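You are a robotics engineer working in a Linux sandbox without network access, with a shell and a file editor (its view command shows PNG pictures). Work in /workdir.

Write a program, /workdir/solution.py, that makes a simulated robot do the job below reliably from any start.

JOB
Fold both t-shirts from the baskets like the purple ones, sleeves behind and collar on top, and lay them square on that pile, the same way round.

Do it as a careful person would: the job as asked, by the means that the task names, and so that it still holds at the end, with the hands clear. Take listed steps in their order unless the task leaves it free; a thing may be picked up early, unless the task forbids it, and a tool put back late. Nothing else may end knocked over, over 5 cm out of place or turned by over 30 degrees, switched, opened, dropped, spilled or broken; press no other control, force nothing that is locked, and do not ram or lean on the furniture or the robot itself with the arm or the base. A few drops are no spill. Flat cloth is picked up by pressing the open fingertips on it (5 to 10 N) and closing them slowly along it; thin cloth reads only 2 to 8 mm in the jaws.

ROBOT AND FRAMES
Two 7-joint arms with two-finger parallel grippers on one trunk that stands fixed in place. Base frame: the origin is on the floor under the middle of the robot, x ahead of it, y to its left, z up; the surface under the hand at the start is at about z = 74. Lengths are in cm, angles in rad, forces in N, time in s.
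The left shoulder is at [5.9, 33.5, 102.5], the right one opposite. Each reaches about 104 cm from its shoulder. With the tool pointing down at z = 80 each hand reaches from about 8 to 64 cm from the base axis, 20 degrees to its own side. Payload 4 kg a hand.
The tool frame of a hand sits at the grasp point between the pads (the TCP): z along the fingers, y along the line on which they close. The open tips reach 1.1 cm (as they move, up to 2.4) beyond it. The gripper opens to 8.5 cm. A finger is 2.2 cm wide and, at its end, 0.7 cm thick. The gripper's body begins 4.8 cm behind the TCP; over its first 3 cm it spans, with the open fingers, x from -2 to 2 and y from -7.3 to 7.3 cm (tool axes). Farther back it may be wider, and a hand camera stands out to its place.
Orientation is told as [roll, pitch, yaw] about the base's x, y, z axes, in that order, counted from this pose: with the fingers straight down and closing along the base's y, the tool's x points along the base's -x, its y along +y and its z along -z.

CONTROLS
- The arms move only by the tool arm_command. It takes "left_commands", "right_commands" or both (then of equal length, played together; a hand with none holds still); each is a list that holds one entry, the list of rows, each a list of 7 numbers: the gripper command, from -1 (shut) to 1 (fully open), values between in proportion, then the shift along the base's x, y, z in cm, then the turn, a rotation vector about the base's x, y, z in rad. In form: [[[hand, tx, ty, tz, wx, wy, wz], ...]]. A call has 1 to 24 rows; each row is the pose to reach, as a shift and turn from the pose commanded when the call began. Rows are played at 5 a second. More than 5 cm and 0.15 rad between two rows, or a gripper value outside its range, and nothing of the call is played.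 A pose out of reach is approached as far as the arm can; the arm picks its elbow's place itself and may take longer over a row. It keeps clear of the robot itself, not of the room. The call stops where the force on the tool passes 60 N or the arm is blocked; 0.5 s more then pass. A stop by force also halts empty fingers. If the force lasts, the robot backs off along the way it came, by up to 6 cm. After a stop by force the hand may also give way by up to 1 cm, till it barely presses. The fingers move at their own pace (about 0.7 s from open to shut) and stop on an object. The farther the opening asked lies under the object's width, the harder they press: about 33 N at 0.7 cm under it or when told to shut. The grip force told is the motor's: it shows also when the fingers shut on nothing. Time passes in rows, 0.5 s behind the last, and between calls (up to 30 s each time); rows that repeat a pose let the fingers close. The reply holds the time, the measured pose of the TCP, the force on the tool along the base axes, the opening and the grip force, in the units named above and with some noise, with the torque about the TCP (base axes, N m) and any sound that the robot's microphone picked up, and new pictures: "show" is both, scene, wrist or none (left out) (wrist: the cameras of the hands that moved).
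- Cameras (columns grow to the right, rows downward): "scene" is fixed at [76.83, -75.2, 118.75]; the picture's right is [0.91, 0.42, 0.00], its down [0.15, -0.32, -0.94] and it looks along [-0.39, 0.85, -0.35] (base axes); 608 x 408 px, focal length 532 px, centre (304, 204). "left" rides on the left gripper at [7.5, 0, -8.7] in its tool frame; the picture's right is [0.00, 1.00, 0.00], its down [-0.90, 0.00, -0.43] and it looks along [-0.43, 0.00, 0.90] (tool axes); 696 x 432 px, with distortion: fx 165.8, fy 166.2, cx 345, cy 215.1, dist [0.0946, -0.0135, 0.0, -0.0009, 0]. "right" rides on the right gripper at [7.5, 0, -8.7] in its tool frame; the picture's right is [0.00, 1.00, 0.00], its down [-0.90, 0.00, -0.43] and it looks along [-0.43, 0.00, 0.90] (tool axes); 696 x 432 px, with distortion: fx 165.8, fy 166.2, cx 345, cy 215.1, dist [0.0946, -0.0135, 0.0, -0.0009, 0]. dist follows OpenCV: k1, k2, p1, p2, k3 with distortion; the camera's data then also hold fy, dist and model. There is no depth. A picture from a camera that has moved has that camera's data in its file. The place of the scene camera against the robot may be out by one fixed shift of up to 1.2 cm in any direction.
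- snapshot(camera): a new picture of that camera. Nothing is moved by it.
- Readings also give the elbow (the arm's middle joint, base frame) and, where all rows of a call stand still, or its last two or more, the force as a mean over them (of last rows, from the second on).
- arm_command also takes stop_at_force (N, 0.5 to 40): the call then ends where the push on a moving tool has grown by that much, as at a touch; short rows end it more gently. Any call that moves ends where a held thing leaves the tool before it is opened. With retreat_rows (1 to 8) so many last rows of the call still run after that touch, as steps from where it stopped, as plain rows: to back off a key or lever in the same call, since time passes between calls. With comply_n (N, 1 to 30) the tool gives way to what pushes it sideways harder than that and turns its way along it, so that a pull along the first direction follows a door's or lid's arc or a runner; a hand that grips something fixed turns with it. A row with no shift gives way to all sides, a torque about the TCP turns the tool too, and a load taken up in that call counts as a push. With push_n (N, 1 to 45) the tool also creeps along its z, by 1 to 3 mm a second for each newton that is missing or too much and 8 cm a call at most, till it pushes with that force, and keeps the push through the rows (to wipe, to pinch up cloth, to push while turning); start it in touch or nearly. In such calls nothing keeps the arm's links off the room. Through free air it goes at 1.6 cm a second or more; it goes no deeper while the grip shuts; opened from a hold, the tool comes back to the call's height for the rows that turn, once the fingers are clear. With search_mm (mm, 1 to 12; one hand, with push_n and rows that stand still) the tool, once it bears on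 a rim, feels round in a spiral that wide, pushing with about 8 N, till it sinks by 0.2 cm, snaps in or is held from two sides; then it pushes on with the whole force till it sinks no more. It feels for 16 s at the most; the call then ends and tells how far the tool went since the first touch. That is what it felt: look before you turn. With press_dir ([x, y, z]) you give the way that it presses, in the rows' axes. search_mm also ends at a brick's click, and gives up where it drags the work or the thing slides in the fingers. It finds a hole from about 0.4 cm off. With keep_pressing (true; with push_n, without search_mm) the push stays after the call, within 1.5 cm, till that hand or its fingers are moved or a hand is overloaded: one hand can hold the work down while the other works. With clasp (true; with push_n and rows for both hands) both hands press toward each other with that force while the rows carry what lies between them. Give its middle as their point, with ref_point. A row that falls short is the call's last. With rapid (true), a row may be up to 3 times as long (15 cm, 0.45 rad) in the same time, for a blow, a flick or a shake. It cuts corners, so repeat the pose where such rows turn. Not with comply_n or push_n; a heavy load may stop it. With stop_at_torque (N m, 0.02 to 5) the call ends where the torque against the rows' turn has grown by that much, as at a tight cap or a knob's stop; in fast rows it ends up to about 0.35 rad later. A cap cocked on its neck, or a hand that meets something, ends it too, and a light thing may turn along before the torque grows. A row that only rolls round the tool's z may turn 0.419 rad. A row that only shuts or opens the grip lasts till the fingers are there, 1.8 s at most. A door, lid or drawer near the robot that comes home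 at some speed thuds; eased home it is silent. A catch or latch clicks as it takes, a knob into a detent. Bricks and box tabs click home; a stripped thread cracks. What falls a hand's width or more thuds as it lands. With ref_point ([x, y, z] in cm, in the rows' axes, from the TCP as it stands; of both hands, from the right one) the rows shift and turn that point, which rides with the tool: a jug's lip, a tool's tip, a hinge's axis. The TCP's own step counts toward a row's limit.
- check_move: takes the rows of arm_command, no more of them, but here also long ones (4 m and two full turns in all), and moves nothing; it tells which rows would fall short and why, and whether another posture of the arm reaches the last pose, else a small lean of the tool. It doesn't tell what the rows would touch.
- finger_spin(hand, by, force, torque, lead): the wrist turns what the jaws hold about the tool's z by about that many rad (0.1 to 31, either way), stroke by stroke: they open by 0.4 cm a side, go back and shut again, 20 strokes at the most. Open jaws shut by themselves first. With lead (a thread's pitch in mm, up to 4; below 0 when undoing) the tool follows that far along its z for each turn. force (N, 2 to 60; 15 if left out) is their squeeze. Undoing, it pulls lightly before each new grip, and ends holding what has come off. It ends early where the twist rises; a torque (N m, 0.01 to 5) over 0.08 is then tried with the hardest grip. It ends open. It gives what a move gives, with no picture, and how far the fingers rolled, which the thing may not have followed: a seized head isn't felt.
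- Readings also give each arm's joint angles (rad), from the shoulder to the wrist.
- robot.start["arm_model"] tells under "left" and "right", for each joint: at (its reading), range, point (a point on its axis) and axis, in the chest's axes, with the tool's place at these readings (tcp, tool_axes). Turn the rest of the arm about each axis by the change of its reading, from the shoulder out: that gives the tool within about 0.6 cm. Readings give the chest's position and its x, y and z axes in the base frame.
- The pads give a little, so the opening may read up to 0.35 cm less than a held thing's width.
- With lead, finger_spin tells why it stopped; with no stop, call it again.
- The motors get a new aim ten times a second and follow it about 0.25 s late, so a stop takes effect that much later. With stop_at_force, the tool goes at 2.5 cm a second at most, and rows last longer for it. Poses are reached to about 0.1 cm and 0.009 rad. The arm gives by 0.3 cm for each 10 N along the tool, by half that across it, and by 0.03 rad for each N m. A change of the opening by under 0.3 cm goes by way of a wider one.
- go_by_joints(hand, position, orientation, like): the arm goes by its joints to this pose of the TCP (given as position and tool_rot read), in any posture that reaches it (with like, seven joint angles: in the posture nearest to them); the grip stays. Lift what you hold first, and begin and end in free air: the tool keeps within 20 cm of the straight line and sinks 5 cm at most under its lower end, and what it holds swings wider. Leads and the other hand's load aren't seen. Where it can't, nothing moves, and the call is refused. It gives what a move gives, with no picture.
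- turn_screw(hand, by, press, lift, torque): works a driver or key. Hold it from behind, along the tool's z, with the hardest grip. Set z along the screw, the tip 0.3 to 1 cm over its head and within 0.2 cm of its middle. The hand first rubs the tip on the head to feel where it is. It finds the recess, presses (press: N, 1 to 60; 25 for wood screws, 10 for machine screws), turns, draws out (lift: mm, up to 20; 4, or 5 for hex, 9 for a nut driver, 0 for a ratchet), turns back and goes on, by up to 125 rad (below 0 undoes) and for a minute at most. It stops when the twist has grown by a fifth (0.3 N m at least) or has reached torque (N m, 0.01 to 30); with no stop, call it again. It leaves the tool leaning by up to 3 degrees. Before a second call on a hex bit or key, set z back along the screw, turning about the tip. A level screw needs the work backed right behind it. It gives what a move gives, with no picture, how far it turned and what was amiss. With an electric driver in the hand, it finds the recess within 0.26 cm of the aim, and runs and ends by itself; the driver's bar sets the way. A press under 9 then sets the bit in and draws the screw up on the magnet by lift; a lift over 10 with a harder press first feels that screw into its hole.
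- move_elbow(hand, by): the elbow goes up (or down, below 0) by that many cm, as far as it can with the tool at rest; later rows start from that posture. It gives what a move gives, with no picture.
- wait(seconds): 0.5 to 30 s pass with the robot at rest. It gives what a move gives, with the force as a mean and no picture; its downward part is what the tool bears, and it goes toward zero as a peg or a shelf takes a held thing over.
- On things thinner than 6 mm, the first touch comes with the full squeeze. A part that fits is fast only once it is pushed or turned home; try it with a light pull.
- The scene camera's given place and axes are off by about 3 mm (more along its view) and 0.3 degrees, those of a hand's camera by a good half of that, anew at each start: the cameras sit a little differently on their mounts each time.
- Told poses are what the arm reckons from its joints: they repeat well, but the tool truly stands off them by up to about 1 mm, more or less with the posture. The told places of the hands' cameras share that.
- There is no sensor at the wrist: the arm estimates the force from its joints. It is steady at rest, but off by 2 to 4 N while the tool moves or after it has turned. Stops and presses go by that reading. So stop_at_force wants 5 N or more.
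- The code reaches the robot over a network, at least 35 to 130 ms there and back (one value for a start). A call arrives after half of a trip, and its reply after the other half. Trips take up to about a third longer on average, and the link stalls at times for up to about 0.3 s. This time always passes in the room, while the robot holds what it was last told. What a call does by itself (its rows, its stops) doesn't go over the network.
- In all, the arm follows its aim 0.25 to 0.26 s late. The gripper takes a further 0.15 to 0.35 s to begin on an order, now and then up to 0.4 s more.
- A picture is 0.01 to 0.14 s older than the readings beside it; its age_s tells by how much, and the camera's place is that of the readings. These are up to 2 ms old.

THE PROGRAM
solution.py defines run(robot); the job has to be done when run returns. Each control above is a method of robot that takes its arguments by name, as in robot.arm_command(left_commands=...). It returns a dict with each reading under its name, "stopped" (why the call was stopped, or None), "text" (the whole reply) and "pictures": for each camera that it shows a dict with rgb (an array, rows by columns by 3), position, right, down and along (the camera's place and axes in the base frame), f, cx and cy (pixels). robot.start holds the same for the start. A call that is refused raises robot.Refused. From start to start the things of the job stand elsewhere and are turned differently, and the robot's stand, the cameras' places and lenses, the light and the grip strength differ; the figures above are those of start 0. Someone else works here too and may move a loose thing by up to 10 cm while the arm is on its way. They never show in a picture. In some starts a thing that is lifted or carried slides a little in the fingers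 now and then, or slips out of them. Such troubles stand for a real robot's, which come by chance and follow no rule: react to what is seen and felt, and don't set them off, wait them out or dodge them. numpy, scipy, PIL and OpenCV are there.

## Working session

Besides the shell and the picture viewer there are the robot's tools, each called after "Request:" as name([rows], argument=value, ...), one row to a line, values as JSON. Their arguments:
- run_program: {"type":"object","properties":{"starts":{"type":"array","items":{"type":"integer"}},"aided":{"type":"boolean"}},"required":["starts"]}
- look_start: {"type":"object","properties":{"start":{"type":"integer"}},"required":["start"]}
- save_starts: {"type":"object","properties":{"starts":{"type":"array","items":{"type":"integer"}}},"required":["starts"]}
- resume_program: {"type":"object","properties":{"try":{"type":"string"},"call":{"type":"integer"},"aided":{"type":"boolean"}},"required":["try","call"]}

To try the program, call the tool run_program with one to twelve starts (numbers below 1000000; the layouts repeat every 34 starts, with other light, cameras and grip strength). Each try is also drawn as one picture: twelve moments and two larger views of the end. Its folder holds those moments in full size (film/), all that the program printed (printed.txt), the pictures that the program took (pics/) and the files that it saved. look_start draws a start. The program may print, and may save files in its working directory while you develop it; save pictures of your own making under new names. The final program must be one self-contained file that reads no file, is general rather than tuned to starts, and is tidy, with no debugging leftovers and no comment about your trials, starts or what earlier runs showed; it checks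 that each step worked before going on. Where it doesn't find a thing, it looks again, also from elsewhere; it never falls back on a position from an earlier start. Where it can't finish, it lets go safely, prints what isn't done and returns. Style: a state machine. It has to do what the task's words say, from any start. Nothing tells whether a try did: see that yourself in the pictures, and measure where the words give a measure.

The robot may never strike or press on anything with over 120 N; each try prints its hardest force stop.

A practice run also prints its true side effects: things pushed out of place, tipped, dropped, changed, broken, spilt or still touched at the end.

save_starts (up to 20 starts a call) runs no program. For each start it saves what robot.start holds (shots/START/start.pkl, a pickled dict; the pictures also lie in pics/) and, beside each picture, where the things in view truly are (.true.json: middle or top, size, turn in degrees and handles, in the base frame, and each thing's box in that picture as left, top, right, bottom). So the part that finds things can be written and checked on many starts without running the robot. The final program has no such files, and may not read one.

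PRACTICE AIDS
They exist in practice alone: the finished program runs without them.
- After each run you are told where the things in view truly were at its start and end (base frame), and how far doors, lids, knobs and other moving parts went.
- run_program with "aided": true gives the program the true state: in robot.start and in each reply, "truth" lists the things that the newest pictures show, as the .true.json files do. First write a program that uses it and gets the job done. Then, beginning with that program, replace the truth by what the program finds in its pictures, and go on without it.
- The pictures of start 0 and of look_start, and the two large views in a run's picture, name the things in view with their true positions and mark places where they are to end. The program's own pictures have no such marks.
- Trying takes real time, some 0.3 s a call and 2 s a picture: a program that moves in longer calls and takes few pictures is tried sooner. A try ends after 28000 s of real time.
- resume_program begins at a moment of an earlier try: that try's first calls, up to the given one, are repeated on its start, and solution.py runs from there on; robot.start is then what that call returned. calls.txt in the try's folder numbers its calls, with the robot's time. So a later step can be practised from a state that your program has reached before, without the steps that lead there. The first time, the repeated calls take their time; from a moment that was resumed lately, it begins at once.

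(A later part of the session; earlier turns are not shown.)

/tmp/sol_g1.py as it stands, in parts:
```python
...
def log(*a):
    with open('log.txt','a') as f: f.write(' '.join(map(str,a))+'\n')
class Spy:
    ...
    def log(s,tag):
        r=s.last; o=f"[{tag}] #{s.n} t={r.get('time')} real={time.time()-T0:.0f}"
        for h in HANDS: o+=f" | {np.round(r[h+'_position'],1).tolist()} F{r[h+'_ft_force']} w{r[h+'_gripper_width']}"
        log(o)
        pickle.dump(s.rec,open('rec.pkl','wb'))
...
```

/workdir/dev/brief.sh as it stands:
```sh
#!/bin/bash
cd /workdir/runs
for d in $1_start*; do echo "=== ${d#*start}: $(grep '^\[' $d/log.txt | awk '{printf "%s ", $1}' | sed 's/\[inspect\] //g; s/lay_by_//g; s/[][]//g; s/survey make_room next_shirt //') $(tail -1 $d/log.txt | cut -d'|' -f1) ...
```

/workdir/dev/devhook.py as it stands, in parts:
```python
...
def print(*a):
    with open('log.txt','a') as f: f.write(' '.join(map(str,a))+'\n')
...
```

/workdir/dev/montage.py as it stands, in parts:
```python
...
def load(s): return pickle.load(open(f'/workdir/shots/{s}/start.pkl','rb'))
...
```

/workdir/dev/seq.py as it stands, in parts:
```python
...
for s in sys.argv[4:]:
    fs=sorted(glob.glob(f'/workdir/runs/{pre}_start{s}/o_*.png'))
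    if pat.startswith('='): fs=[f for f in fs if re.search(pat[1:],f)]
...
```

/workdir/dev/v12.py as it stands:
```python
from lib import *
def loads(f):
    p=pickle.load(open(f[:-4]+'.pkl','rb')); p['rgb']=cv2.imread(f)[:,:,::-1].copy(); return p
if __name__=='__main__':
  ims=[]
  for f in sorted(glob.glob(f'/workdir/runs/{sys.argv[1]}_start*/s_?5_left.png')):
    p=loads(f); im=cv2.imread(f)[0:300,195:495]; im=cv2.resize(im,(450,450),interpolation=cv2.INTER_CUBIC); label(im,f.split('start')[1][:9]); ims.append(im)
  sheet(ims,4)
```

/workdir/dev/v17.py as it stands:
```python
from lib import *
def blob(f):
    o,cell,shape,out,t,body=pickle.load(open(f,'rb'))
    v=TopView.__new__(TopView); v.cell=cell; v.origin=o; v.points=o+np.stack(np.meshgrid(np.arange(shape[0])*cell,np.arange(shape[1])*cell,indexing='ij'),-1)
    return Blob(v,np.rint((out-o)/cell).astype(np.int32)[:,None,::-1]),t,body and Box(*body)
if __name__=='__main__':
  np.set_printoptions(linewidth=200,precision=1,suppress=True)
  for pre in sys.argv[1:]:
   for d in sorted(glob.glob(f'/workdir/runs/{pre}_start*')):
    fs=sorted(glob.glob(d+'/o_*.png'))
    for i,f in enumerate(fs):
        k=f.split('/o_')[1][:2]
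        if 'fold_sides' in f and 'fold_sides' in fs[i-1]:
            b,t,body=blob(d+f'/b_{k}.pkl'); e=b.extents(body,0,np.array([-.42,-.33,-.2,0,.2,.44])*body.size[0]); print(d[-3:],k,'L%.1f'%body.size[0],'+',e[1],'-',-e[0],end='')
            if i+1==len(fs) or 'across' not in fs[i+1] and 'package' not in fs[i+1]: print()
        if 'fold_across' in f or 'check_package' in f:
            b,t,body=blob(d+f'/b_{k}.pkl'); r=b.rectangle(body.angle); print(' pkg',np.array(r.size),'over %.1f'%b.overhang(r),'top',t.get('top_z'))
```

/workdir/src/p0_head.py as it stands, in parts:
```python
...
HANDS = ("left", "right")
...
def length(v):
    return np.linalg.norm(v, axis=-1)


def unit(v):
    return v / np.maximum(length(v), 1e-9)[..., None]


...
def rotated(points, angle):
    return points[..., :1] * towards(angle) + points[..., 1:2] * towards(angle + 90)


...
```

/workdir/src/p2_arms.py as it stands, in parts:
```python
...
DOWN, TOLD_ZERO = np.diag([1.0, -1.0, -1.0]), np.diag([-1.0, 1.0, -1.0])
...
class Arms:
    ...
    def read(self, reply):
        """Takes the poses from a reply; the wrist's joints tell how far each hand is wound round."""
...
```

```bash
cd /workdir; dev/brief.sh 020 150; cd dev; python3 v21.py 020
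```

```text
=== 510: one_end two_ends hem hem hem hem hem fold_sides fold_across check_package fetch_pile stack check_stack return_pile next_shirt one_end two_ends two_ends hem hem two_ends hem hem hem fold_sides fold_across check_package fetch_pile stack check_stack return_pile next_shirt tidy_up end  [end] #412 t=954.9 real=6900 
=== 512: one_end two_ends hem fold_sides fold_across check_package fetch_pile stack check_stack return_pile next_shirt one_end two_ends two_ends hem two_ends hem fold_sides fold_across check_package fetch_pile stack check_stack return_pile next_shirt tidy_up end  [end] #305 t=683.9 real=5034 
=== 514: one_end two_ends two_ends two_ends hem fold_sides fold_across check_package fetch_pile stack check_stack return_pile next_shirt one_end two_ends hem fold_sides fold_across check_package fetch_pile stack check_stack return_pile next_shirt tidy_up end  [end] #231 t=533.2 real=4092 
=== 516: one_end two_ends hem fold_sides fold_across check_package fetch_pile stack check_stack return_pile next_shirt one_end two_ends hem fold_sides recover one_end two_ends two_ends two_ends two_ends hem hem hem fold_sides recover one_end two_ends two_ends hem recover hem recover hem recover hem recover hem recover hem recover one_end two_ends end  [end] #458 t=1078.2 real=7350 
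TROUBLE fold_sides ('the fingers shut on nothing') [[88, 9, 81, 32, -8, -11, 4], [59, 3, 81, 15, 0, -1, 4]]
TROUBLE fold_sides ('a side did not fold where it should') [[60, 34, 109, 9, 0, 0, 8], [55, 9, 108, 17, 5, 0, 8]]
TROUBLE lay_by_hem ('the fingers shut on nothing') [[79, 36, 82, 21, 0, 0, 4], [80, 8, 82, 44, 8, 10, 4]]
TROUBLE lay_by_hem ('the fingers shut on nothing') [[80, 35, 82, 21, 0, -1, 4], [79, 8, 82, 44, 7, 9, 4]]
TROUBLE lay_by_hem ('the fingers shut on nothing') [[80, 35, 82, 21, 0, -1, 4], [79, 9, 82, 44, 7, 8, 4]]
TROUBLE lay_by_hem ('the fingers shut on nothing') [[80, 35, 82, 21, -1, -1, 4], [79, 9, 82, 44, 6, 8, 4]]
TROUBLE lay_by_hem ('the fingers shut on nothing') [[80, 35, 82, 21, 0, -1, 4], [80, 9, 82, 44, 7, 9, 4]]
TROUBLE lay_by_hem ('the fingers shut on nothing') [[80, 35, 82, 21, -1, -2, 4], [80, 8, 82, 44, 7, 8, 4]]
LIMIT
=== 517: one_end two_ends hem fold_sides fold_across check_package fetch_pile stack check_stack return_pile next_shirt one_end two_ends hem fold_sides fold_across check_package fetch_pile stack check_stack return_pile next_shirt tidy_up end  [end] #293 t=671.2 real=4790 
=== 519: one_end two_ends hem fold_sides fold_across check_package fetch_pile recover check_package fetch_pile stack check_stack return_pile next_shirt one_end two_ends hem fold_sides recover fold_sides recover fold_sides recover fold_sides recover fold_sides fold_across check_package fetch_pile stack check_stack return_pile next_shirt tidy_up end  [end] #255 t=596.4 real=4183 
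TROUBLE fetch_pile ('the left elbow would meet the wall') [[85, 36, 75, 15, -9, -75, 0], [59, -5, 104, 27, 31, 49, 8]]
TROUBLE fold_sides ('the fingers shut on nothing') [[54, 16, 85, 0, 0, -2, 4], [83, 10, 82, 31, 11, 19, 4]]
TROUBLE fold_sides ('the fingers shut on nothing') [[54, 17, 85, 0, 0, -1, 4], [83, 10, 82, 31, 11, 20, 4]]
TROUBLE fold_sides ('the fingers shut on nothing') [[54, 16, 85, 0, 0, -1, 4], [83, 10, 82, 31, 11, 19, 4]]
TROUBLE fold_sides ('stopped in row 16 (left hand): the force on the tool passed its limit at 60 N (the readings are from after the stop)' [[53, 17, 7
=== 522: one_end two_ends hem fold_sides fold_across check_package fetch_pile stack check_stack return_pile next_shirt one_end two_ends hem fold_sides fold_across check_package fetch_pile stack check_stack return_pile next_shirt tidy_up end  [end] #237 t=546.6 real=4102 
=== 526: one_end two_ends hem fold_sides fold_across check_package fetch_pile stack check_stack return_pile next_shirt one_end two_ends hem fold_sides fold_across check_package fetch_pile stack check_stack return_pile next_shirt tidy_up end  [end] #314 t=695.8 real=4914 
=== 528: one_end two_ends hem fold_sides fold_across check_package fetch_pile stack check_stack return_pile next_shirt one_end two_ends two_ends hem two_ends hem fold_sides fold_across check_package fetch_pile stack check_stack return_pile next_shirt tidy_up end  [end] #421 t=930.5 real=6524 
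=== 533: one_end two_ends two_ends two_ends hem fold_sides fold_across check_package fetch_pile stack check_stack return_pile next_shirt one_end two_ends hem fold_sides fold_across check_package fetch_pile stack check_stack return_pile next_shirt tidy_up end  [end] #225 t=519.1 real=4246 
=== 537: one_end two_ends hem recover two_ends two_ends one_end two_ends two_ends two_ends one_end two_ends hem fold_sides fold_across check_package fetch_pile stack check_stack return_pile next_shirt one_end two_ends hem fold_sides fold_across check_package fetch_pile stack check_stack return_pile next_shirt tidy_up end  [end] #354 t=797.8 real=5676 
TROUBLE lay_by_hem ('the fingers shut on nothing') [[72, 9, 82, 26, 7, 15, 4], [80, -19, 82, 23, 6, 15, 4]]
=== 540: one_end two_ends hem fold_sides fold_across check_package fetch_pile stack check_stack return_pile next_shirt one_end two_ends two_ends two_ends hem hem recover two_ends two_ends hem hem recover two_ends two_ends hem hem hem hem hem hem two_ends two_ends two_ends end  [end] #406 t=1037.3 real=7317 
TROUBLE lay_by_hem ('stopped in row 23 (left hand): the arm was blocked (arm near the other arm)' [[65, 55, 109, 14, 51, -64, 0], [41, 44, 109, 43, 37
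TROUBLE lay_by_hem ('a hand fell short of its pose') [[64, 55, 110, 15, 52, -66, 0], [41, 44, 109, 44, 35, -15, 0]]
LIMIT
510 ye est-top [-0.4  0.2] 2 bot [1.2 0.5] c [-11.5  -9.3  11.   -8.9   9.9   8.8 -12.4   8.5] hem [ 0.9  9.9  5.  -6.7] neck [11.2 -1. ] 78.3 top 82.7 seen x -13.2 11.4 y -9.9 10.2 over 1.0 a 3
510 or est-top [-0.9  0.3] 2 bot [1.1 0.2] c [-12.5  -8.2  12.5  -7.7   9.3   7.9 -12.5   8.1] hem [ 0.6  5.5  3.2 -6.6] neck [12.  -2.8] 78.3 top 85.6 seen x -13.5 11.2 y -10.6 11.0 over 1.6 a -4
512 ye est-top [-0.1  0. ] 2 bot [1.3 0.5] c [-11.2  -8.9  10.8  -9.    9.   10.8 -12.4   7.7] hem [ 6.3  5.6  5.8 -3.2] neck [10.9  1. ] 78.3 top 82.0 seen x -12.4 12.3 y -9.5 10.8 over 1.0 a 3
512 or est-top [0.2 0.8] -2 bot [1.2 0.3] c [-11.7  -6.9   9.9  -8.9  10.9   9.4 -10.7   9.4] hem [ 7.2  4.3  5.2 -6.6] neck [10.7  0.8] 78.6 top 84.4 seen x -12.0 10.5 y -9.4 10.4 over 0.6 a -3
514 ye est-top [0.1 0.3] 0 bot [1.  0.4] c [-11.2  -7.9  11.3  -8.   10.   10.2 -10.8   8.8] hem [ 6.7 10.5  6.5 -3.6] neck [11.4  0.8] 78.3 top 81.7 seen x -12.2 12.5 y -9.1 11.3 over 0.6 a 3
514 or est-top [0.1 0.7] -1 bot [1.1 0.5] c [-10.5  -8.3  10.7  -8.7   9.3  10.9 -11.1   9.3] hem [ 7.4  7.3  8.6 -3.1] neck [10. -2.] 78.9 top 84.3 seen x -11.8 10.6 y -9.4 11.3 over 0.9 a 1
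516 ye est-top [ 0.2 -0. ] 1 bot [1.  0.1] c [-12.5  -8.4  11.3 -10.2  11.8   9.3 -11.6   8.7] hem [  3.    8.1   3.3 -10.1] neck [12.  -1.4] 76.8 top 82.3 seen x -12.5 12.4 y -10.9 9.7 over 0.7 a 2
517 ye est-top [-0.2  0.4] 2 bot [1.4 0.6] c [-11.   -8.4   9.4 -10.8  11.4   8.1 -11.2   8.7] hem [ 6.4  6.1  6.9 -4.4] neck [11.4 -0.7] 78.2 top 82.1 seen x -11.9 12.3 y -11.0 10.8 over 1.3 a -5
517 or est-top [0.2 0.8] -7 bot [1.3 0.5] c [-11.3  -6.7   9.9  -9.8  11.9   6.7  -9.9   9.5] hem [ 7.8  4.2  7.1 -5.4] neck [10.9 -1.6] 78.6 top 84.8 seen x -11.9 11.5 y -9.7 10.8 over 1.2 a -6
519 ye est-top [0.2 0.4] 0 bot [1.3 0.5] c [-10.7  -9.   10.6  -8.3  10.5   9.4 -11.1   8.8] hem [ 6.9  5.6  7.1 -3.9] neck [11.   0.4] 78.3 top 81.6 seen x -11.9 11.4 y -9.4 11.4 over 0.7 a 2
519 or est-top [0.  0.7] -2 bot [1.3 0.5] c [-10.7  -7.4  10.2 -10.   10.1   8.3 -10.8   9.4] hem [ 6.1  7.5  7.4 -6.3] neck [10.3 -0.3] 78.7 top 84.4 seen x -11.8 10.3 y -10.2 10.8 over 1.5 a -5
522 ye est-top [0.1 0.4] -2 bot [1.3 0.5] c [-10.   -7.2  11.   -9.3  10.8   9.7 -11.    9.1] hem [ 6.7  7.2  7.6 -4.2] neck [11.8  0.7] 77.9 top 82.0 seen x -11.5 12.1 y -9.3 11.2 over 1.0 a -2
522 or est-top [0.3 0.8] -2 bot [1.2 0.2] c [-10.3  -7.6  11.6  -9.3  10.7   9.4 -10.7   9.7] hem [ 6.1  5.8  7.3 -2.8] neck [11.4 -1.4] 78.4 top 84.7 seen x -11.1 10.4 y -9.3 10.9 over 1.5 a -4
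526 ye est-top [-0.2  0.2] -0 bot [1.3 0.7] c [-10.6  -8.5  11.2  -8.9   9.4  10.7 -11.3   8.2] hem [ 5.2  3.9  5.9 -5. ] neck [11.2 -1.3] 78.3 top 82.0 seen x -12.4 11.6 y -9.9 11.0 over 1.0 a 1
526 or est-top [-0.1  0.5] -1 bot [1.2 0.5] c [-11.9  -7.5   9.  -10.   10.9   8.3 -10.3   8.8] hem [ 6.6  4.2  6.3 -4.3] neck [10.6 -2.4] 78.7 top 84.5 seen x -12.3 10.4 y -9.8 9.7 over 0.8 a -3
528 ye est-top [ 0.1 -0.1] 0 bot [1.2 0.4] c [-11.1  -9.8  10.1  -9.2  10.2   8.5 -11.5   9.2] hem [ 5.9  3.7  7.9 -9. ] neck [10.8 -0.4] 78.3 top 81.6 seen x -12.1 11.4 y -11.1 10.1 over 0.6 a -2
528 or est-top [-0.5  0.8] -1 bot [0.7 1. ] c [-13.1  -6.8  11.   -8.1  11.    8.7 -11.   10.1] hem [ 5.4  6.5  2.8 -8.2] neck [10.6 -0.1] 78.6 top 84.6 seen x -13.1 9.9 y -9.5 10.8 over 0.7 a -1
533 ye est-top [0.  0.7] 0 bot [1.  0.4] c [-11.3  -7.7   8.4  -9.8   9.8   8.9 -10.7   9.1] hem [ 8.2  5.3  8.4 -5.6] neck [ 9.6 -0.1] 78.3 top 81.6 seen x -12.1 11.1 y -9.6 10.6 over 1.0 a -1
533 or est-top [-0.1  0.9] -2 bot [1.  0.4] c [-12.2  -7.4   9.5  -8.1  10.2   8.5 -11.2   9.7] hem [ 7.1  5.1  7.2 -3.3] neck [ 9.9 -1.2] 79.3 top 83.7 seen x -12.3 10.4 y -8.8 10.6 over 0.7 a -4
537 ye est-top [-0.1  0.2] 1 bot [1.2 0.5] c [-11.4  -8.5  10.5  -9.1   9.6  10.6 -11.4   8.3] hem [ 6.8  7.1  5.8 -4.8] neck [11.3  0.6] 78.3 top 81.6 seen x -12.4 11.5 y -9.5 11.2 over 0.4 a 2
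537 or est-top [-0.4  0.9] -3 bot [0.9 0.5] c [-13.2  -6.8   9.7  -9.3  10.8   7.4 -11.5  10. ] hem [ 5.9  6.5  3.8 -4.3] neck [10.2 -0.4] 78.7 top 84.0 seen x -13.3 9.4 y -9.4 10.7 over 1.0 a -4
540 ye est-top [-0.7  0.3] -1 bot [1.  0.1] c [-12.8  -7.7   9.8  -7.9  10.5   7.5 -11.5   8.2] hem [ 6.2  5.   4.9 -4.2] neck [10.4 -0.2] 78.3 top 82.0 seen x -13.6 11.1 y -9.0 10.0 over 0.8 a 1
```

View /workdir/view/a.jpg

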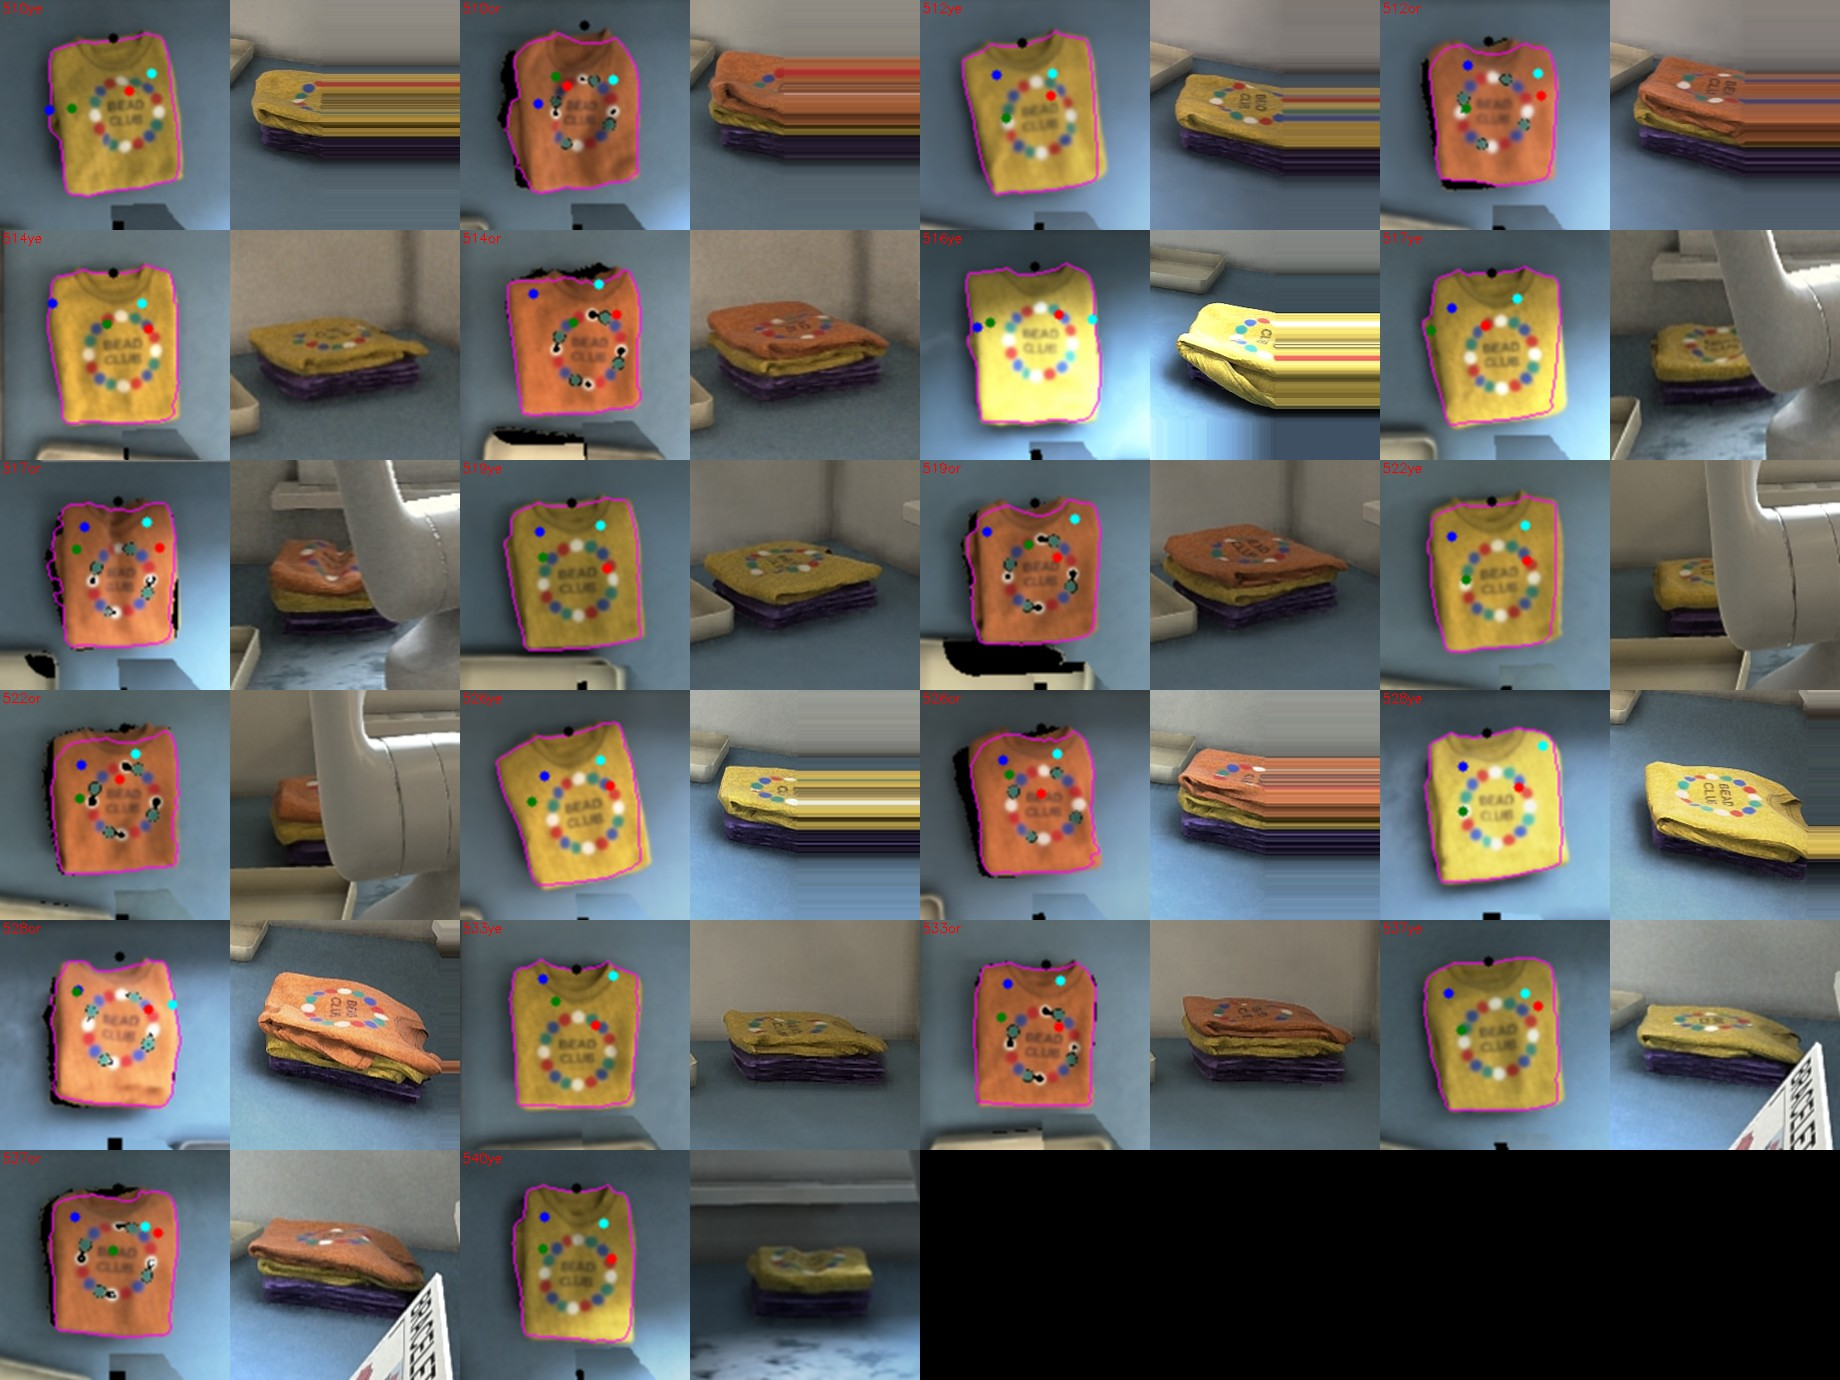

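```bash
cd /workdir; cat > dev/v27.py <<'E'
import cv2,glob,sys,numpy as np
# usage: v27.py prefix size start:from-to ...
pre,S=sys.argv[1],int(sys.argv[2]); ims=[]
for a in sys.argv[3:]:
    s,r=a.split(':'); lo,hi=map(int,r.split('-'))
    for f in sorted(glob.glob(f'/workdir/runs/{pre}_start{s}/o_*.png')):
        k=int(f.split('/o_')[1][:2])
        if lo<=k<=hi:
            im=cv2.imread(f); p=(240-im.shape[0])//2; im=cv2.resize(cv2.copyMakeBorder(im,p,p,p,p,0),(S,S),interpolation=cv2.INTER_AREA); cv2.putText(im,s+f.split('/o')[1][:-4].replace('lay_by_',''),(2,12),0,0.4,(0,0,255),1); ims.append(im)
n=1800//S
while len(ims)%n: ims.append(ims[0]*0)
cv2.imwrite('/workdir/view/a.jpg',np.vstack([np.hstack(ims[i:i+n]) for i in range(0,len(ims),n)]),[cv2.IMWRITE_JPEG_QUALITY,90])
E
python3 dev/v27.py 020 180 516:4-30 519:10-19 537:3-5; grep -A3 "^\[fold_sides\]" runs/020_start519/log.txt | grep -v "^--" | cut -c1-230 | tail -22; grep "!!" runs/020_start519/log.txt | cut -c1-300
```

```text
   seen 5 c[63.8 -8.3] area 1074 rect [41.3 25.2] a6.2 c[64.3 -8.1] over 4.3 print False | top 77.5 open 0.7 neck [43.1, -5.0, 74.2]
   grips {'left': [54, -24, 75, 28, -10, -20, 3], 'right': [83, -17, 74, 24, 0, 0, 3]} end {'left': [53, -8, 76, 29, -24, -16, 0], 'right': [83, -9, 76, 30, -20, 6, 0]}
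[fold_sides] #153 t=357.8 real=3005 | [54.0, 6.7, 111.2] F[-1.1, 1.0, 0.0] w8.49 | [54.1, -15.1, 111.1] F[-1.2, 0.9, 2.2] w8.49
   grips {'left': [54, 17, 74, 0, 0, -1, 3], 'right': [83, 10, 75, 31, 10, 19, 3]} end {'left': [53, -2, 76, 20, 6, -1, 0], 'right': [83, 1, 76, 32, 23, 15, 0]}
TROUBLE fold_sides Trouble('the fingers shut on nothing') [[54, 16, 85, 0, 0, -2, 4], [83, 10, 82, 31, 11, 19, 4]]
[recover] #158 t=372.0 real=3077 | [53.8, 16.5, 87.2] F[0.6, 2.2, 1.7] w3.47 | [81.7, 9.9, 84.2] F[-1.7, 0.9, 1.3] w3.56
[fold_sides] #163 t=381.1 real=3091 | [53.9, 6.8, 111.2] F[0.9, 1.7, -0.4] w8.51 | [54.0, -15.2, 111.1] F[-0.5, 1.4, 1.7] w8.51
   grips {'left': [54, 17, 74, 0, 0, -1, 3], 'right': [83, 10, 75, 31, 11, 19, 3]} end {'left': [53, -2, 76, 24, 11, -1, 0], 'right': [83, 1, 76, 32, 23, 15, 0]}
TROUBLE fold_sides Trouble('the fingers shut on nothing') [[54, 17, 85, 0, 0, -1, 4], [83, 10, 82, 31, 11, 20, 4]]
[recover] #168 t=395.6 real=3151 | [53.6, 16.5, 87.1] F[-0.1, 2.7, 0.8] w3.47 | [81.6, 9.9, 83.9] F[0.0, -1.3, 1.6] w3.47
[fold_sides] #172 t=401.3 real=3161 | [53.9, 6.9, 111.2] F[-0.5, 2.3, 1.3] w8.51 | [53.9, -15.2, 111.4] F[-0.4, 0.2, 1.7] w8.51
   grips {'left': [54, 17, 74, 0, 0, -1, 3], 'right': [83, 10, 75, 31, 11, 19, 3]} end {'left': [54, -2, 76, 26, 18, -1, 0], 'right': [83, 2, 76, 32, 23, 15, 0]}
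TROUBLE fold_sides Trouble('the fingers shut on nothing') [[54, 16, 85, 0, 0, -1, 4], [83, 10, 82, 31, 11, 19, 4]]
[recover] #177 t=415.6 real=3234 | [53.9, 16.5, 87.2] F[-1.0, 1.7, 0.4] w3.47 | [81.8, 9.6, 83.6] F[-0.7, 0.6, 0.3] w3.52
[fold_sides] #181 t=421.6 real=3245 | [53.9, 6.8, 111.2] F[1.6, 2.6, -0.5] w8.51 | [53.9, -15.2, 111.2] F[-0.6, 0.3, 1.7] w8.51
   grips {'left': [53, 17, 74, 0, 0, 0, 3], 'right': [83, 10, 75, 31, 11, 20, 3]} end {'left': [53, -2, 76, 26, 18, 0, 0], 'right': [83, 2, 76, 32, 24, 16, 0]}
   !! 183 arm_command stopped in row 16 (left hand): the force on the tool passed its limit at 60 N (the readings are from after the stop); the commanded pose is now the measured one []
TROUBLE fold_sides Trouble('stopped in row 16 (left hand): the force on the tool passed its limit at 60 N (the readings are from after the stop); the commanded pose is now the measured one') [[53, 17, 77, 0, 0, 0, 3], [83, 11, 79,
[fold_sides] #187 t=436.1 real=3271 | [54.0, 6.8, 111.2] F[1.5, 3.0, -0.1] w8.49 | [53.9, -15.3, 111.2] F[-1.1, 0.4, 1.6] w8.51
   grips {'left': [53, 17, 74, 0, 0, 0, 3], 'right': [83, 10, 75, 31, 11, 20, 3]} end {'left': [53, -2, 76, 26, 18, 0, 0], 'right': [83, 2, 76, 32, 24, 16, 0]}
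   seen 18 c[64.1 -7.1] area 1081 rect [41.6 25.5] a6.5 c[64.7 -6.8] over 3.3 print False | top 77.4 open 0.71 neck [43.4, -3.7, 74.2]
   grips {'left': [54, -23, 74, 21, -4, -10, 3], 'right': [83, -17, 74, 27, 0, 0, 3]} end {'left': [53, -5, 76, 21, -24, -6, 0], 'right': [83, -6, 76, 32, -19, 6, 0]}
   !! 183 arm_command stopped in row 16 (left hand): the force on the tool passed its limit at 60 N (the readings are from after the stop); the commanded pose is now the measured one []
```

View /workdir/view/a.jpg

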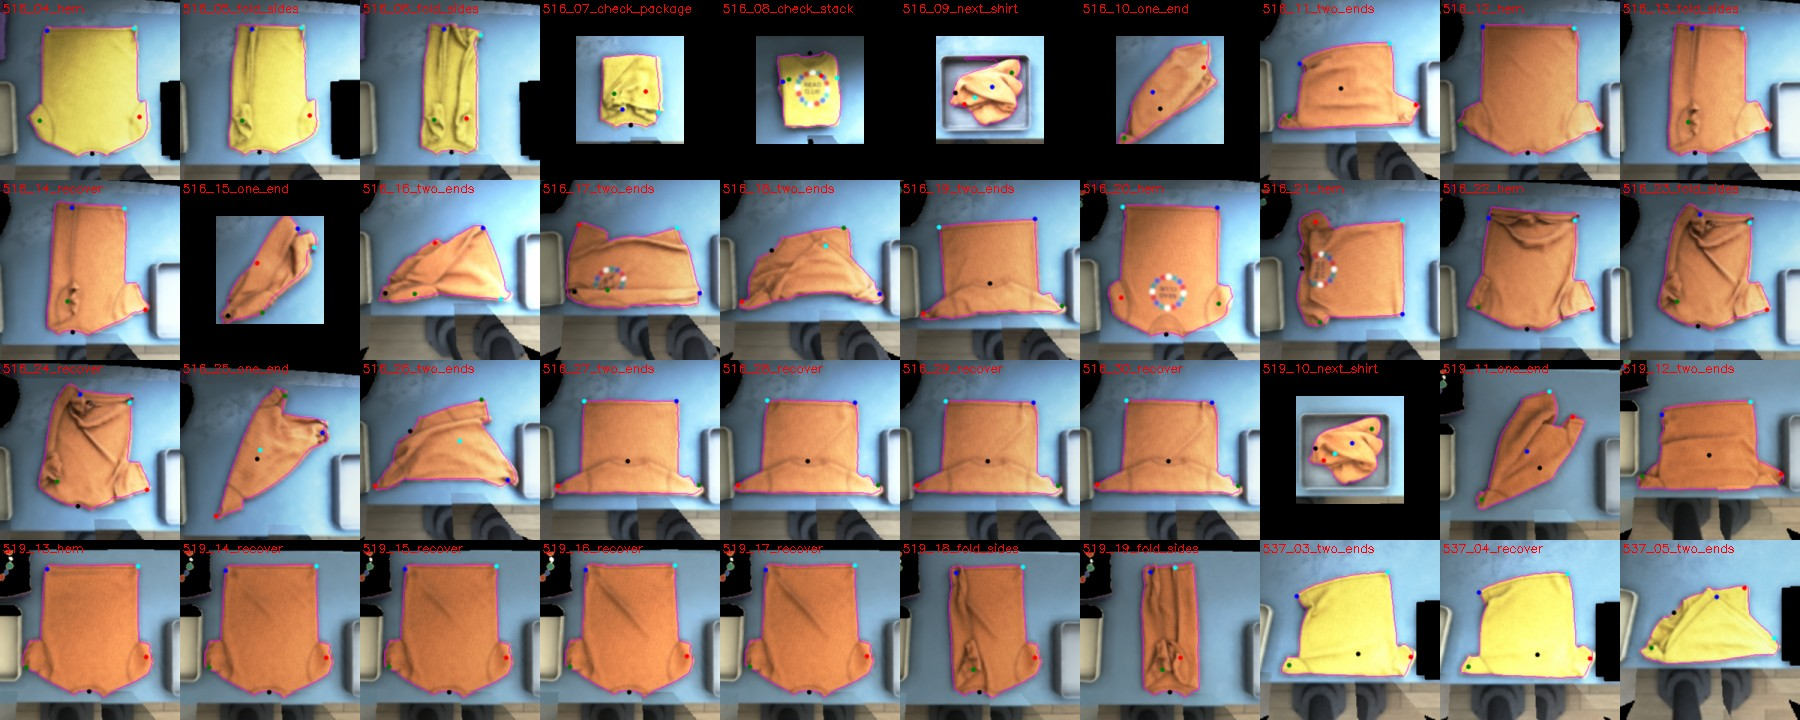

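```bash
cd /workdir/dev; cat > v28.py <<'E'
from v17 import *
np.set_printoptions(linewidth=200,precision=1,suppress=True)
# every hem / side-fold pinch: tip relative to the true hem corners, and the width read
rows=[]
for pre in sys.argv[1:]:
 for d in sorted(glob.glob(f'/workdir/runs/{pre}_start*')):
  rec=pickle.load(open(d+'/rec.pkl','rb')); lines=open(d+'/log.txt').read().split('\n'); marks=[]; k=0
  for l in lines:
    if l.startswith('   seen'): k=int(l.split()[1])
    if l.startswith('[lay_by_hem]') or l.startswith('[fold_sides]'): marks.append((int(l.split()[1][1:]),k,l.split()[0]))
  for n,k,st in marks:
    c=[r for r in rec if r[0]>n and r[1]=='arm_command' and 'push_n' in r[2]][:2]
    if len(c)<2: continue
    b,t,_=blob(d+'/b_%02d.pkl'%k)
    if 'own_corners' not in t: continue
    C=np.array(t['own_corners'])[:2,:2]
    for h in HANDS:
        rep=c[1][3]; ax=Rotation.from_euler('xyz',rep[h+'_tool_rot']).as_matrix()@TOLD_ZERO; tip=rep[h+'_position']+2.4*ax[:,2]
        i=length(C-tip[:2]).argmin()
        if length(C[i]-tip[:2])>5: continue
        u=unit(C[1-i]-C[i]); v=rotated(u,90.); v=v*np.sign(v@(b.centre-C[i]))
        tilt=np.degrees(np.arccos(-ax[2,2])); low=tip+1.1*ax[:,0]*(-np.sign(ax[2,0]) if tilt>5 else 0)
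        rows.append((rep[h+'_gripper_width'],d[-3:],k,st,h,'in across %.1f along %.1f | low corner %.1f %.1f | tilt %.0f z %.1f'%((tip[:2]-C[i])@u,(tip[:2]-C[i])@v,(low[:2]-C[i])@u,(low[:2]-C[i])@v,tilt,low[2])))
rows.sort()
for r in rows[:24]: print(*r)
print(len(rows)); 
for r in rows[24::12]: print(*r)
E
python3 v28.py 020 017
```

```text
0.0 516 27 [lay_by_hem] left in across 1.7 along 0.9 | low corner 1.7 2.0 | tilt 21 z 74.2
0.0 516 28 [lay_by_hem] left in across 1.7 along 1.1 | low corner 1.7 2.1 | tilt 21 z 74.2
0.0 516 29 [lay_by_hem] left in across 1.9 along 1.0 | low corner 1.9 2.0 | tilt 21 z 74.3
0.0 516 30 [lay_by_hem] left in across 1.6 along 1.2 | low corner 1.6 2.2 | tilt 21 z 74.2
0.0 516 31 [lay_by_hem] left in across 1.7 along 1.2 | low corner 1.7 2.2 | tilt 21 z 74.2
0.0 516 32 [lay_by_hem] left in across 1.6 along 1.0 | low corner 1.6 2.1 | tilt 21 z 74.2
0.0 537 3 [lay_by_hem] left in across 1.1 along 1.0 | low corner 1.1 1.9 | tilt 27 z 74.1
0.16 494 14 [lay_by_hem] left in across 1.8 along 1.3 | low corner 1.5 0.4 | tilt 30 z 74.3
0.16 510 19 [lay_by_hem] right in across 1.5 along 1.2 | low corner 1.5 2.2 | tilt 27 z 74.4
0.16 510 20 [lay_by_hem] right in across 1.7 along 0.8 | low corner 1.8 1.8 | tilt 30 z 74.4
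0.17 484 13 [lay_by_hem] right in across 1.7 along 0.7 | low corner 1.5 1.4 | tilt 46 z 74.1
0.17 484 15 [lay_by_hem] left in across 1.7 along -1.0 | low corner 1.8 -2.1 | tilt 21 z 74.1
0.19 484 3 [lay_by_hem] left in across 0.9 along 1.3 | low corner 0.9 2.3 | tilt 21 z 74.1
0.19 484 14 [lay_by_hem] right in across 2.1 along 0.0 | low corner 1.6 0.4 | tilt 57 z 74.1
0.19 484 19 [lay_by_hem] left in across 1.0 along 1.0 | low corner 1.0 2.0 | tilt 21 z 74.1
0.19 506 13 [lay_by_hem] left in across 1.3 along 1.0 | low corner 1.3 1.0 | tilt 0 z 74.4
0.19 506 14 [fold_sides] left in across 1.0 along 2.0 | low corner 1.0 2.0 | tilt 0 z 74.4
0.19 537 10 [lay_by_hem] left in across 0.8 along 1.1 | low corner 0.8 2.1 | tilt 27 z 74.2
0.2 476 3 [lay_by_hem] left in across 1.0 along 0.9 | low corner 1.0 2.0 | tilt 12 z 74.2
0.2 476 4 [fold_sides] left in across 1.2 along 0.8 | low corner 1.2 1.7 | tilt 27 z 74.2
0.2 476 16 [lay_by_hem] right in across 0.9 along 0.8 | low corner 0.9 1.8 | tilt 28 z 74.1
0.2 483 9 [lay_by_hem] right in across 1.0 along 1.6 | low corner 1.0 0.6 | tilt 24 z 74.2
0.2 494 14 [lay_by_hem] right in across 0.8 along 1.5 | low corner 1.0 1.1 | tilt 63 z 74.3
0.2 494 15 [lay_by_hem] right in across -0.6 along 0.7 | low corner -0.7 1.5 | tilt 43 z 74.1
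213
0.2 516 12 [fold_sides] left in across 1.2 along 1.5 | low corner 1.2 2.5 | tilt 27 z 74.2
0.21 514 14 [fold_sides] right in across 0.6 along 1.6 | low corner 0.5 2.6 | tilt 18 z 74.0
0.23 519 4 [fold_sides] right in across 0.7 along 2.2 | low corner 0.9 3.1 | tilt 33 z 74.1
0.24 517 11 [lay_by_hem] right in across 1.2 along 0.9 | low corner 1.2 1.9 | tilt 24 z 74.2
0.25 533 13 [lay_by_hem] right in across 1.4 along 0.9 | low corner 1.4 0.9 | tilt 0 z 74.3
0.27 516 31 [lay_by_hem] right in across 0.9 along 1.1 | low corner 0.8 1.8 | tilt 45 z 74.2
0.28 508 3 [lay_by_hem] right in across 0.8 along 0.7 | low corner 0.8 1.6 | tilt 39 z 74.4
0.29 480 14 [fold_sides] right in across 1.1 along 1.4 | low corner 1.1 2.5 | tilt 21 z 74.2
0.3 537 10 [lay_by_hem] right in across 1.7 along 0.8 | low corner 1.7 1.8 | tilt 25 z 74.2
0.31 516 20 [lay_by_hem] left in across 1.6 along 0.9 | low corner 1.9 1.7 | tilt 33 z 74.1
0.32 519 3 [lay_by_hem] left in across -0.0 along 0.7 | low corner -0.0 1.7 | tilt 18 z 74.2
0.35 483 7 [lay_by_hem] left in across 1.4 along 1.3 | low corner 1.4 1.3 | tilt 0 z 74.2
0.36 514 13 [lay_by_hem] right in across 1.7 along 0.1 | low corner 1.7 0.1 | tilt 1 z 74.2
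0.37 519 3 [lay_by_hem] right in across 0.6 along 0.1 | low corner 0.5 1.1 | tilt 15 z 74.1
0.39 519 12 [lay_by_hem] left in across 1.8 along -0.4 | low corner 1.8 0.7 | tilt 18 z 74.2
0.41 501 13 [fold_sides] right in across -0.9 along 1.8 | low corner -0.6 2.6 | tilt 40 z 74.2
```

```bash
cd /workdir/dev; cat > v29.py <<'E'
from v17 import *
np.set_printoptions(linewidth=200,precision=1,suppress=True)
rows=[]
for pre in sys.argv[1:]:
 for d in sorted(glob.glob(f'/workdir/runs/{pre}_start*')):
  rec=pickle.load(open(d+'/rec.pkl','rb')); lines=open(d+'/log.txt').read().split('\n'); marks=[(int(l.split()[1][1:]),l.split()[0]) for l in lines if l.startswith('[')]
  for i,r in enumerate(rec[:-1]):
    if r[1]=='arm_command' and 'push_n' in r[2] and 'push_n' in rec[i+1][2]:
        st=[m for n,m in marks if n<r[0]][-1]
        for h in HANDS:
            if h+'_commands' not in r[2]: continue
            pre_,a,b=rec[i-1][3],r[3],rec[i+1][3]; ax=Rotation.from_euler('xyz',b[h+'_tool_rot']).as_matrix()@TOLD_ZERO
            f=lambda rep:(rep[h+'_position']+2.4*ax[:,2])
            low=f(b)[2]-1.1*abs(ax[2,0])
            rows.append((b[h+'_gripper_width'],d[-3:],st,h,np.degrees(np.arccos(-ax[2,2])),np.degrees(np.arcsin(ax[2,1])),pre_[h+'_ft_force'][2],a[h+'_ft_force'][2],b[h+'_ft_force'][2],f(a)[2]-1.1*abs(ax[2,0]),low,a['time']-pre_['time'],b['time']-a['time']))
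rows.sort()
F='%.2f %s %s %s tilt %.0f askew %.1f Fz %.1f %.1f %.1f z %.2f %.2f t %.1f %.1f'
for r in rows[:22]: print(F%r)
ok=[r for r in rows if r[0]>0.1 and r[2] in('[lay_by_hem]','[fold_sides]')]; A=np.array([r[4:] for r in ok]); print(len(rows),len(ok)); print(np.percentile(A,[2,10,50,90,98],0).round(2).tolist())
E
python3 v29.py 020 017
```

```text
0.00 476 [lay_by_two_ends] right tilt 21 askew 0.3 Fz 0.6 2.1 7.3 z 74.28 74.21 t 1.2 5.6
0.00 516 [fold_sides] right tilt 15 askew 0.1 Fz 1.4 1.7 6.8 z 74.60 74.20 t 1.2 5.6
0.00 516 [lay_by_hem] left tilt 21 askew 0.1 Fz 2.3 3.4 6.0 z 74.56 74.17 t 1.2 1.7
0.00 516 [lay_by_hem] left tilt 21 askew 0.1 Fz 3.2 1.4 6.3 z 74.49 74.17 t 1.1 2.2
0.00 516 [lay_by_hem] left tilt 21 askew 0.2 Fz 1.9 3.2 7.4 z 74.59 74.17 t 1.2 2.5
0.00 516 [lay_by_hem] left tilt 21 askew -0.2 Fz 2.5 3.0 3.5 z 74.56 74.29 t 1.3 1.7
0.00 516 [lay_by_hem] left tilt 21 askew 0.1 Fz 2.6 1.5 5.8 z 74.45 74.18 t 1.1 2.0
0.00 516 [lay_by_hem] left tilt 21 askew 0.2 Fz 4.5 4.3 6.7 z 74.52 74.17 t 1.2 1.9
0.00 519 [fold_sides] left tilt 0 askew 0.1 Fz 41.8 10.4 7.9 z 77.35 77.38 t 1.2 1.8
0.00 519 [fold_sides] left tilt 1 askew 0.1 Fz 40.3 8.6 6.4 z 77.32 77.38 t 1.3 1.8
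0.00 519 [fold_sides] left tilt 1 askew 0.3 Fz 39.8 9.3 7.6 z 77.35 77.41 t 1.2 2.3
0.00 537 [lay_by_hem] left tilt 27 askew 0.2 Fz 0.6 0.7 5.3 z 74.48 74.10 t 1.2 1.7
0.07 485 [lay_by_two_ends] right tilt 3 askew -0.5 Fz -1.2 3.2 6.9 z 74.35 74.38 t 1.3 5.6
0.07 508 [lay_by_two_ends] right tilt 27 askew 0.4 Fz 0.5 1.7 7.3 z 74.18 74.17 t 1.2 5.6
0.15 476 [lay_by_two_ends] right tilt 15 askew 0.1 Fz 2.2 2.1 6.5 z 74.49 74.17 t 1.3 2.2
0.16 492 [lay_by_hem] left tilt 3 askew 0.3 Fz 0.6 3.5 6.7 z 74.23 74.22 t 1.2 5.6
0.16 494 [fold_across] right tilt 52 askew -0.0 Fz 0.9 0.4 7.1 z 74.45 74.40 t 1.3 5.6
0.16 494 [fold_sides] right tilt 45 askew 0.1 Fz 2.2 1.8 7.8 z 74.50 74.17 t 1.2 5.6
0.16 494 [lay_by_hem] left tilt 30 askew -0.2 Fz 1.6 1.9 7.1 z 74.59 74.29 t 1.3 1.6
0.16 510 [lay_by_hem] right tilt 27 askew -0.4 Fz 2.6 2.1 7.5 z 74.63 74.43 t 1.2 2.0
0.16 510 [lay_by_hem] right tilt 30 askew -0.4 Fz 2.3 1.7 7.3 z 74.70 74.35 t 1.2 5.6
0.17 484 [lay_by_hem] left tilt 21 askew 0.1 Fz 0.7 2.9 7.3 z 74.40 74.11 t 1.2 5.6
780 345
[[0.16, -5.91, -3.22, -0.3, 5.3, 74.08, 74.09, 1.1, 1.4], [0.33, -0.47, -1.96, 0.5, 6.0, 74.13, 74.13, 1.1, 1.7], [21.31, 0.0, 0.0, 2.0, 6.9, 74.23, 74.21, 1.2, 2.6], [45.21, 0.34, 2.0, 4.0, 7.5, 74.52, 74.38, 1.3, 5.6], [57.48, 0.61, 2.8, 5.32, 8.1, 74.68, 74.47, 1.3, 5.7]]
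```

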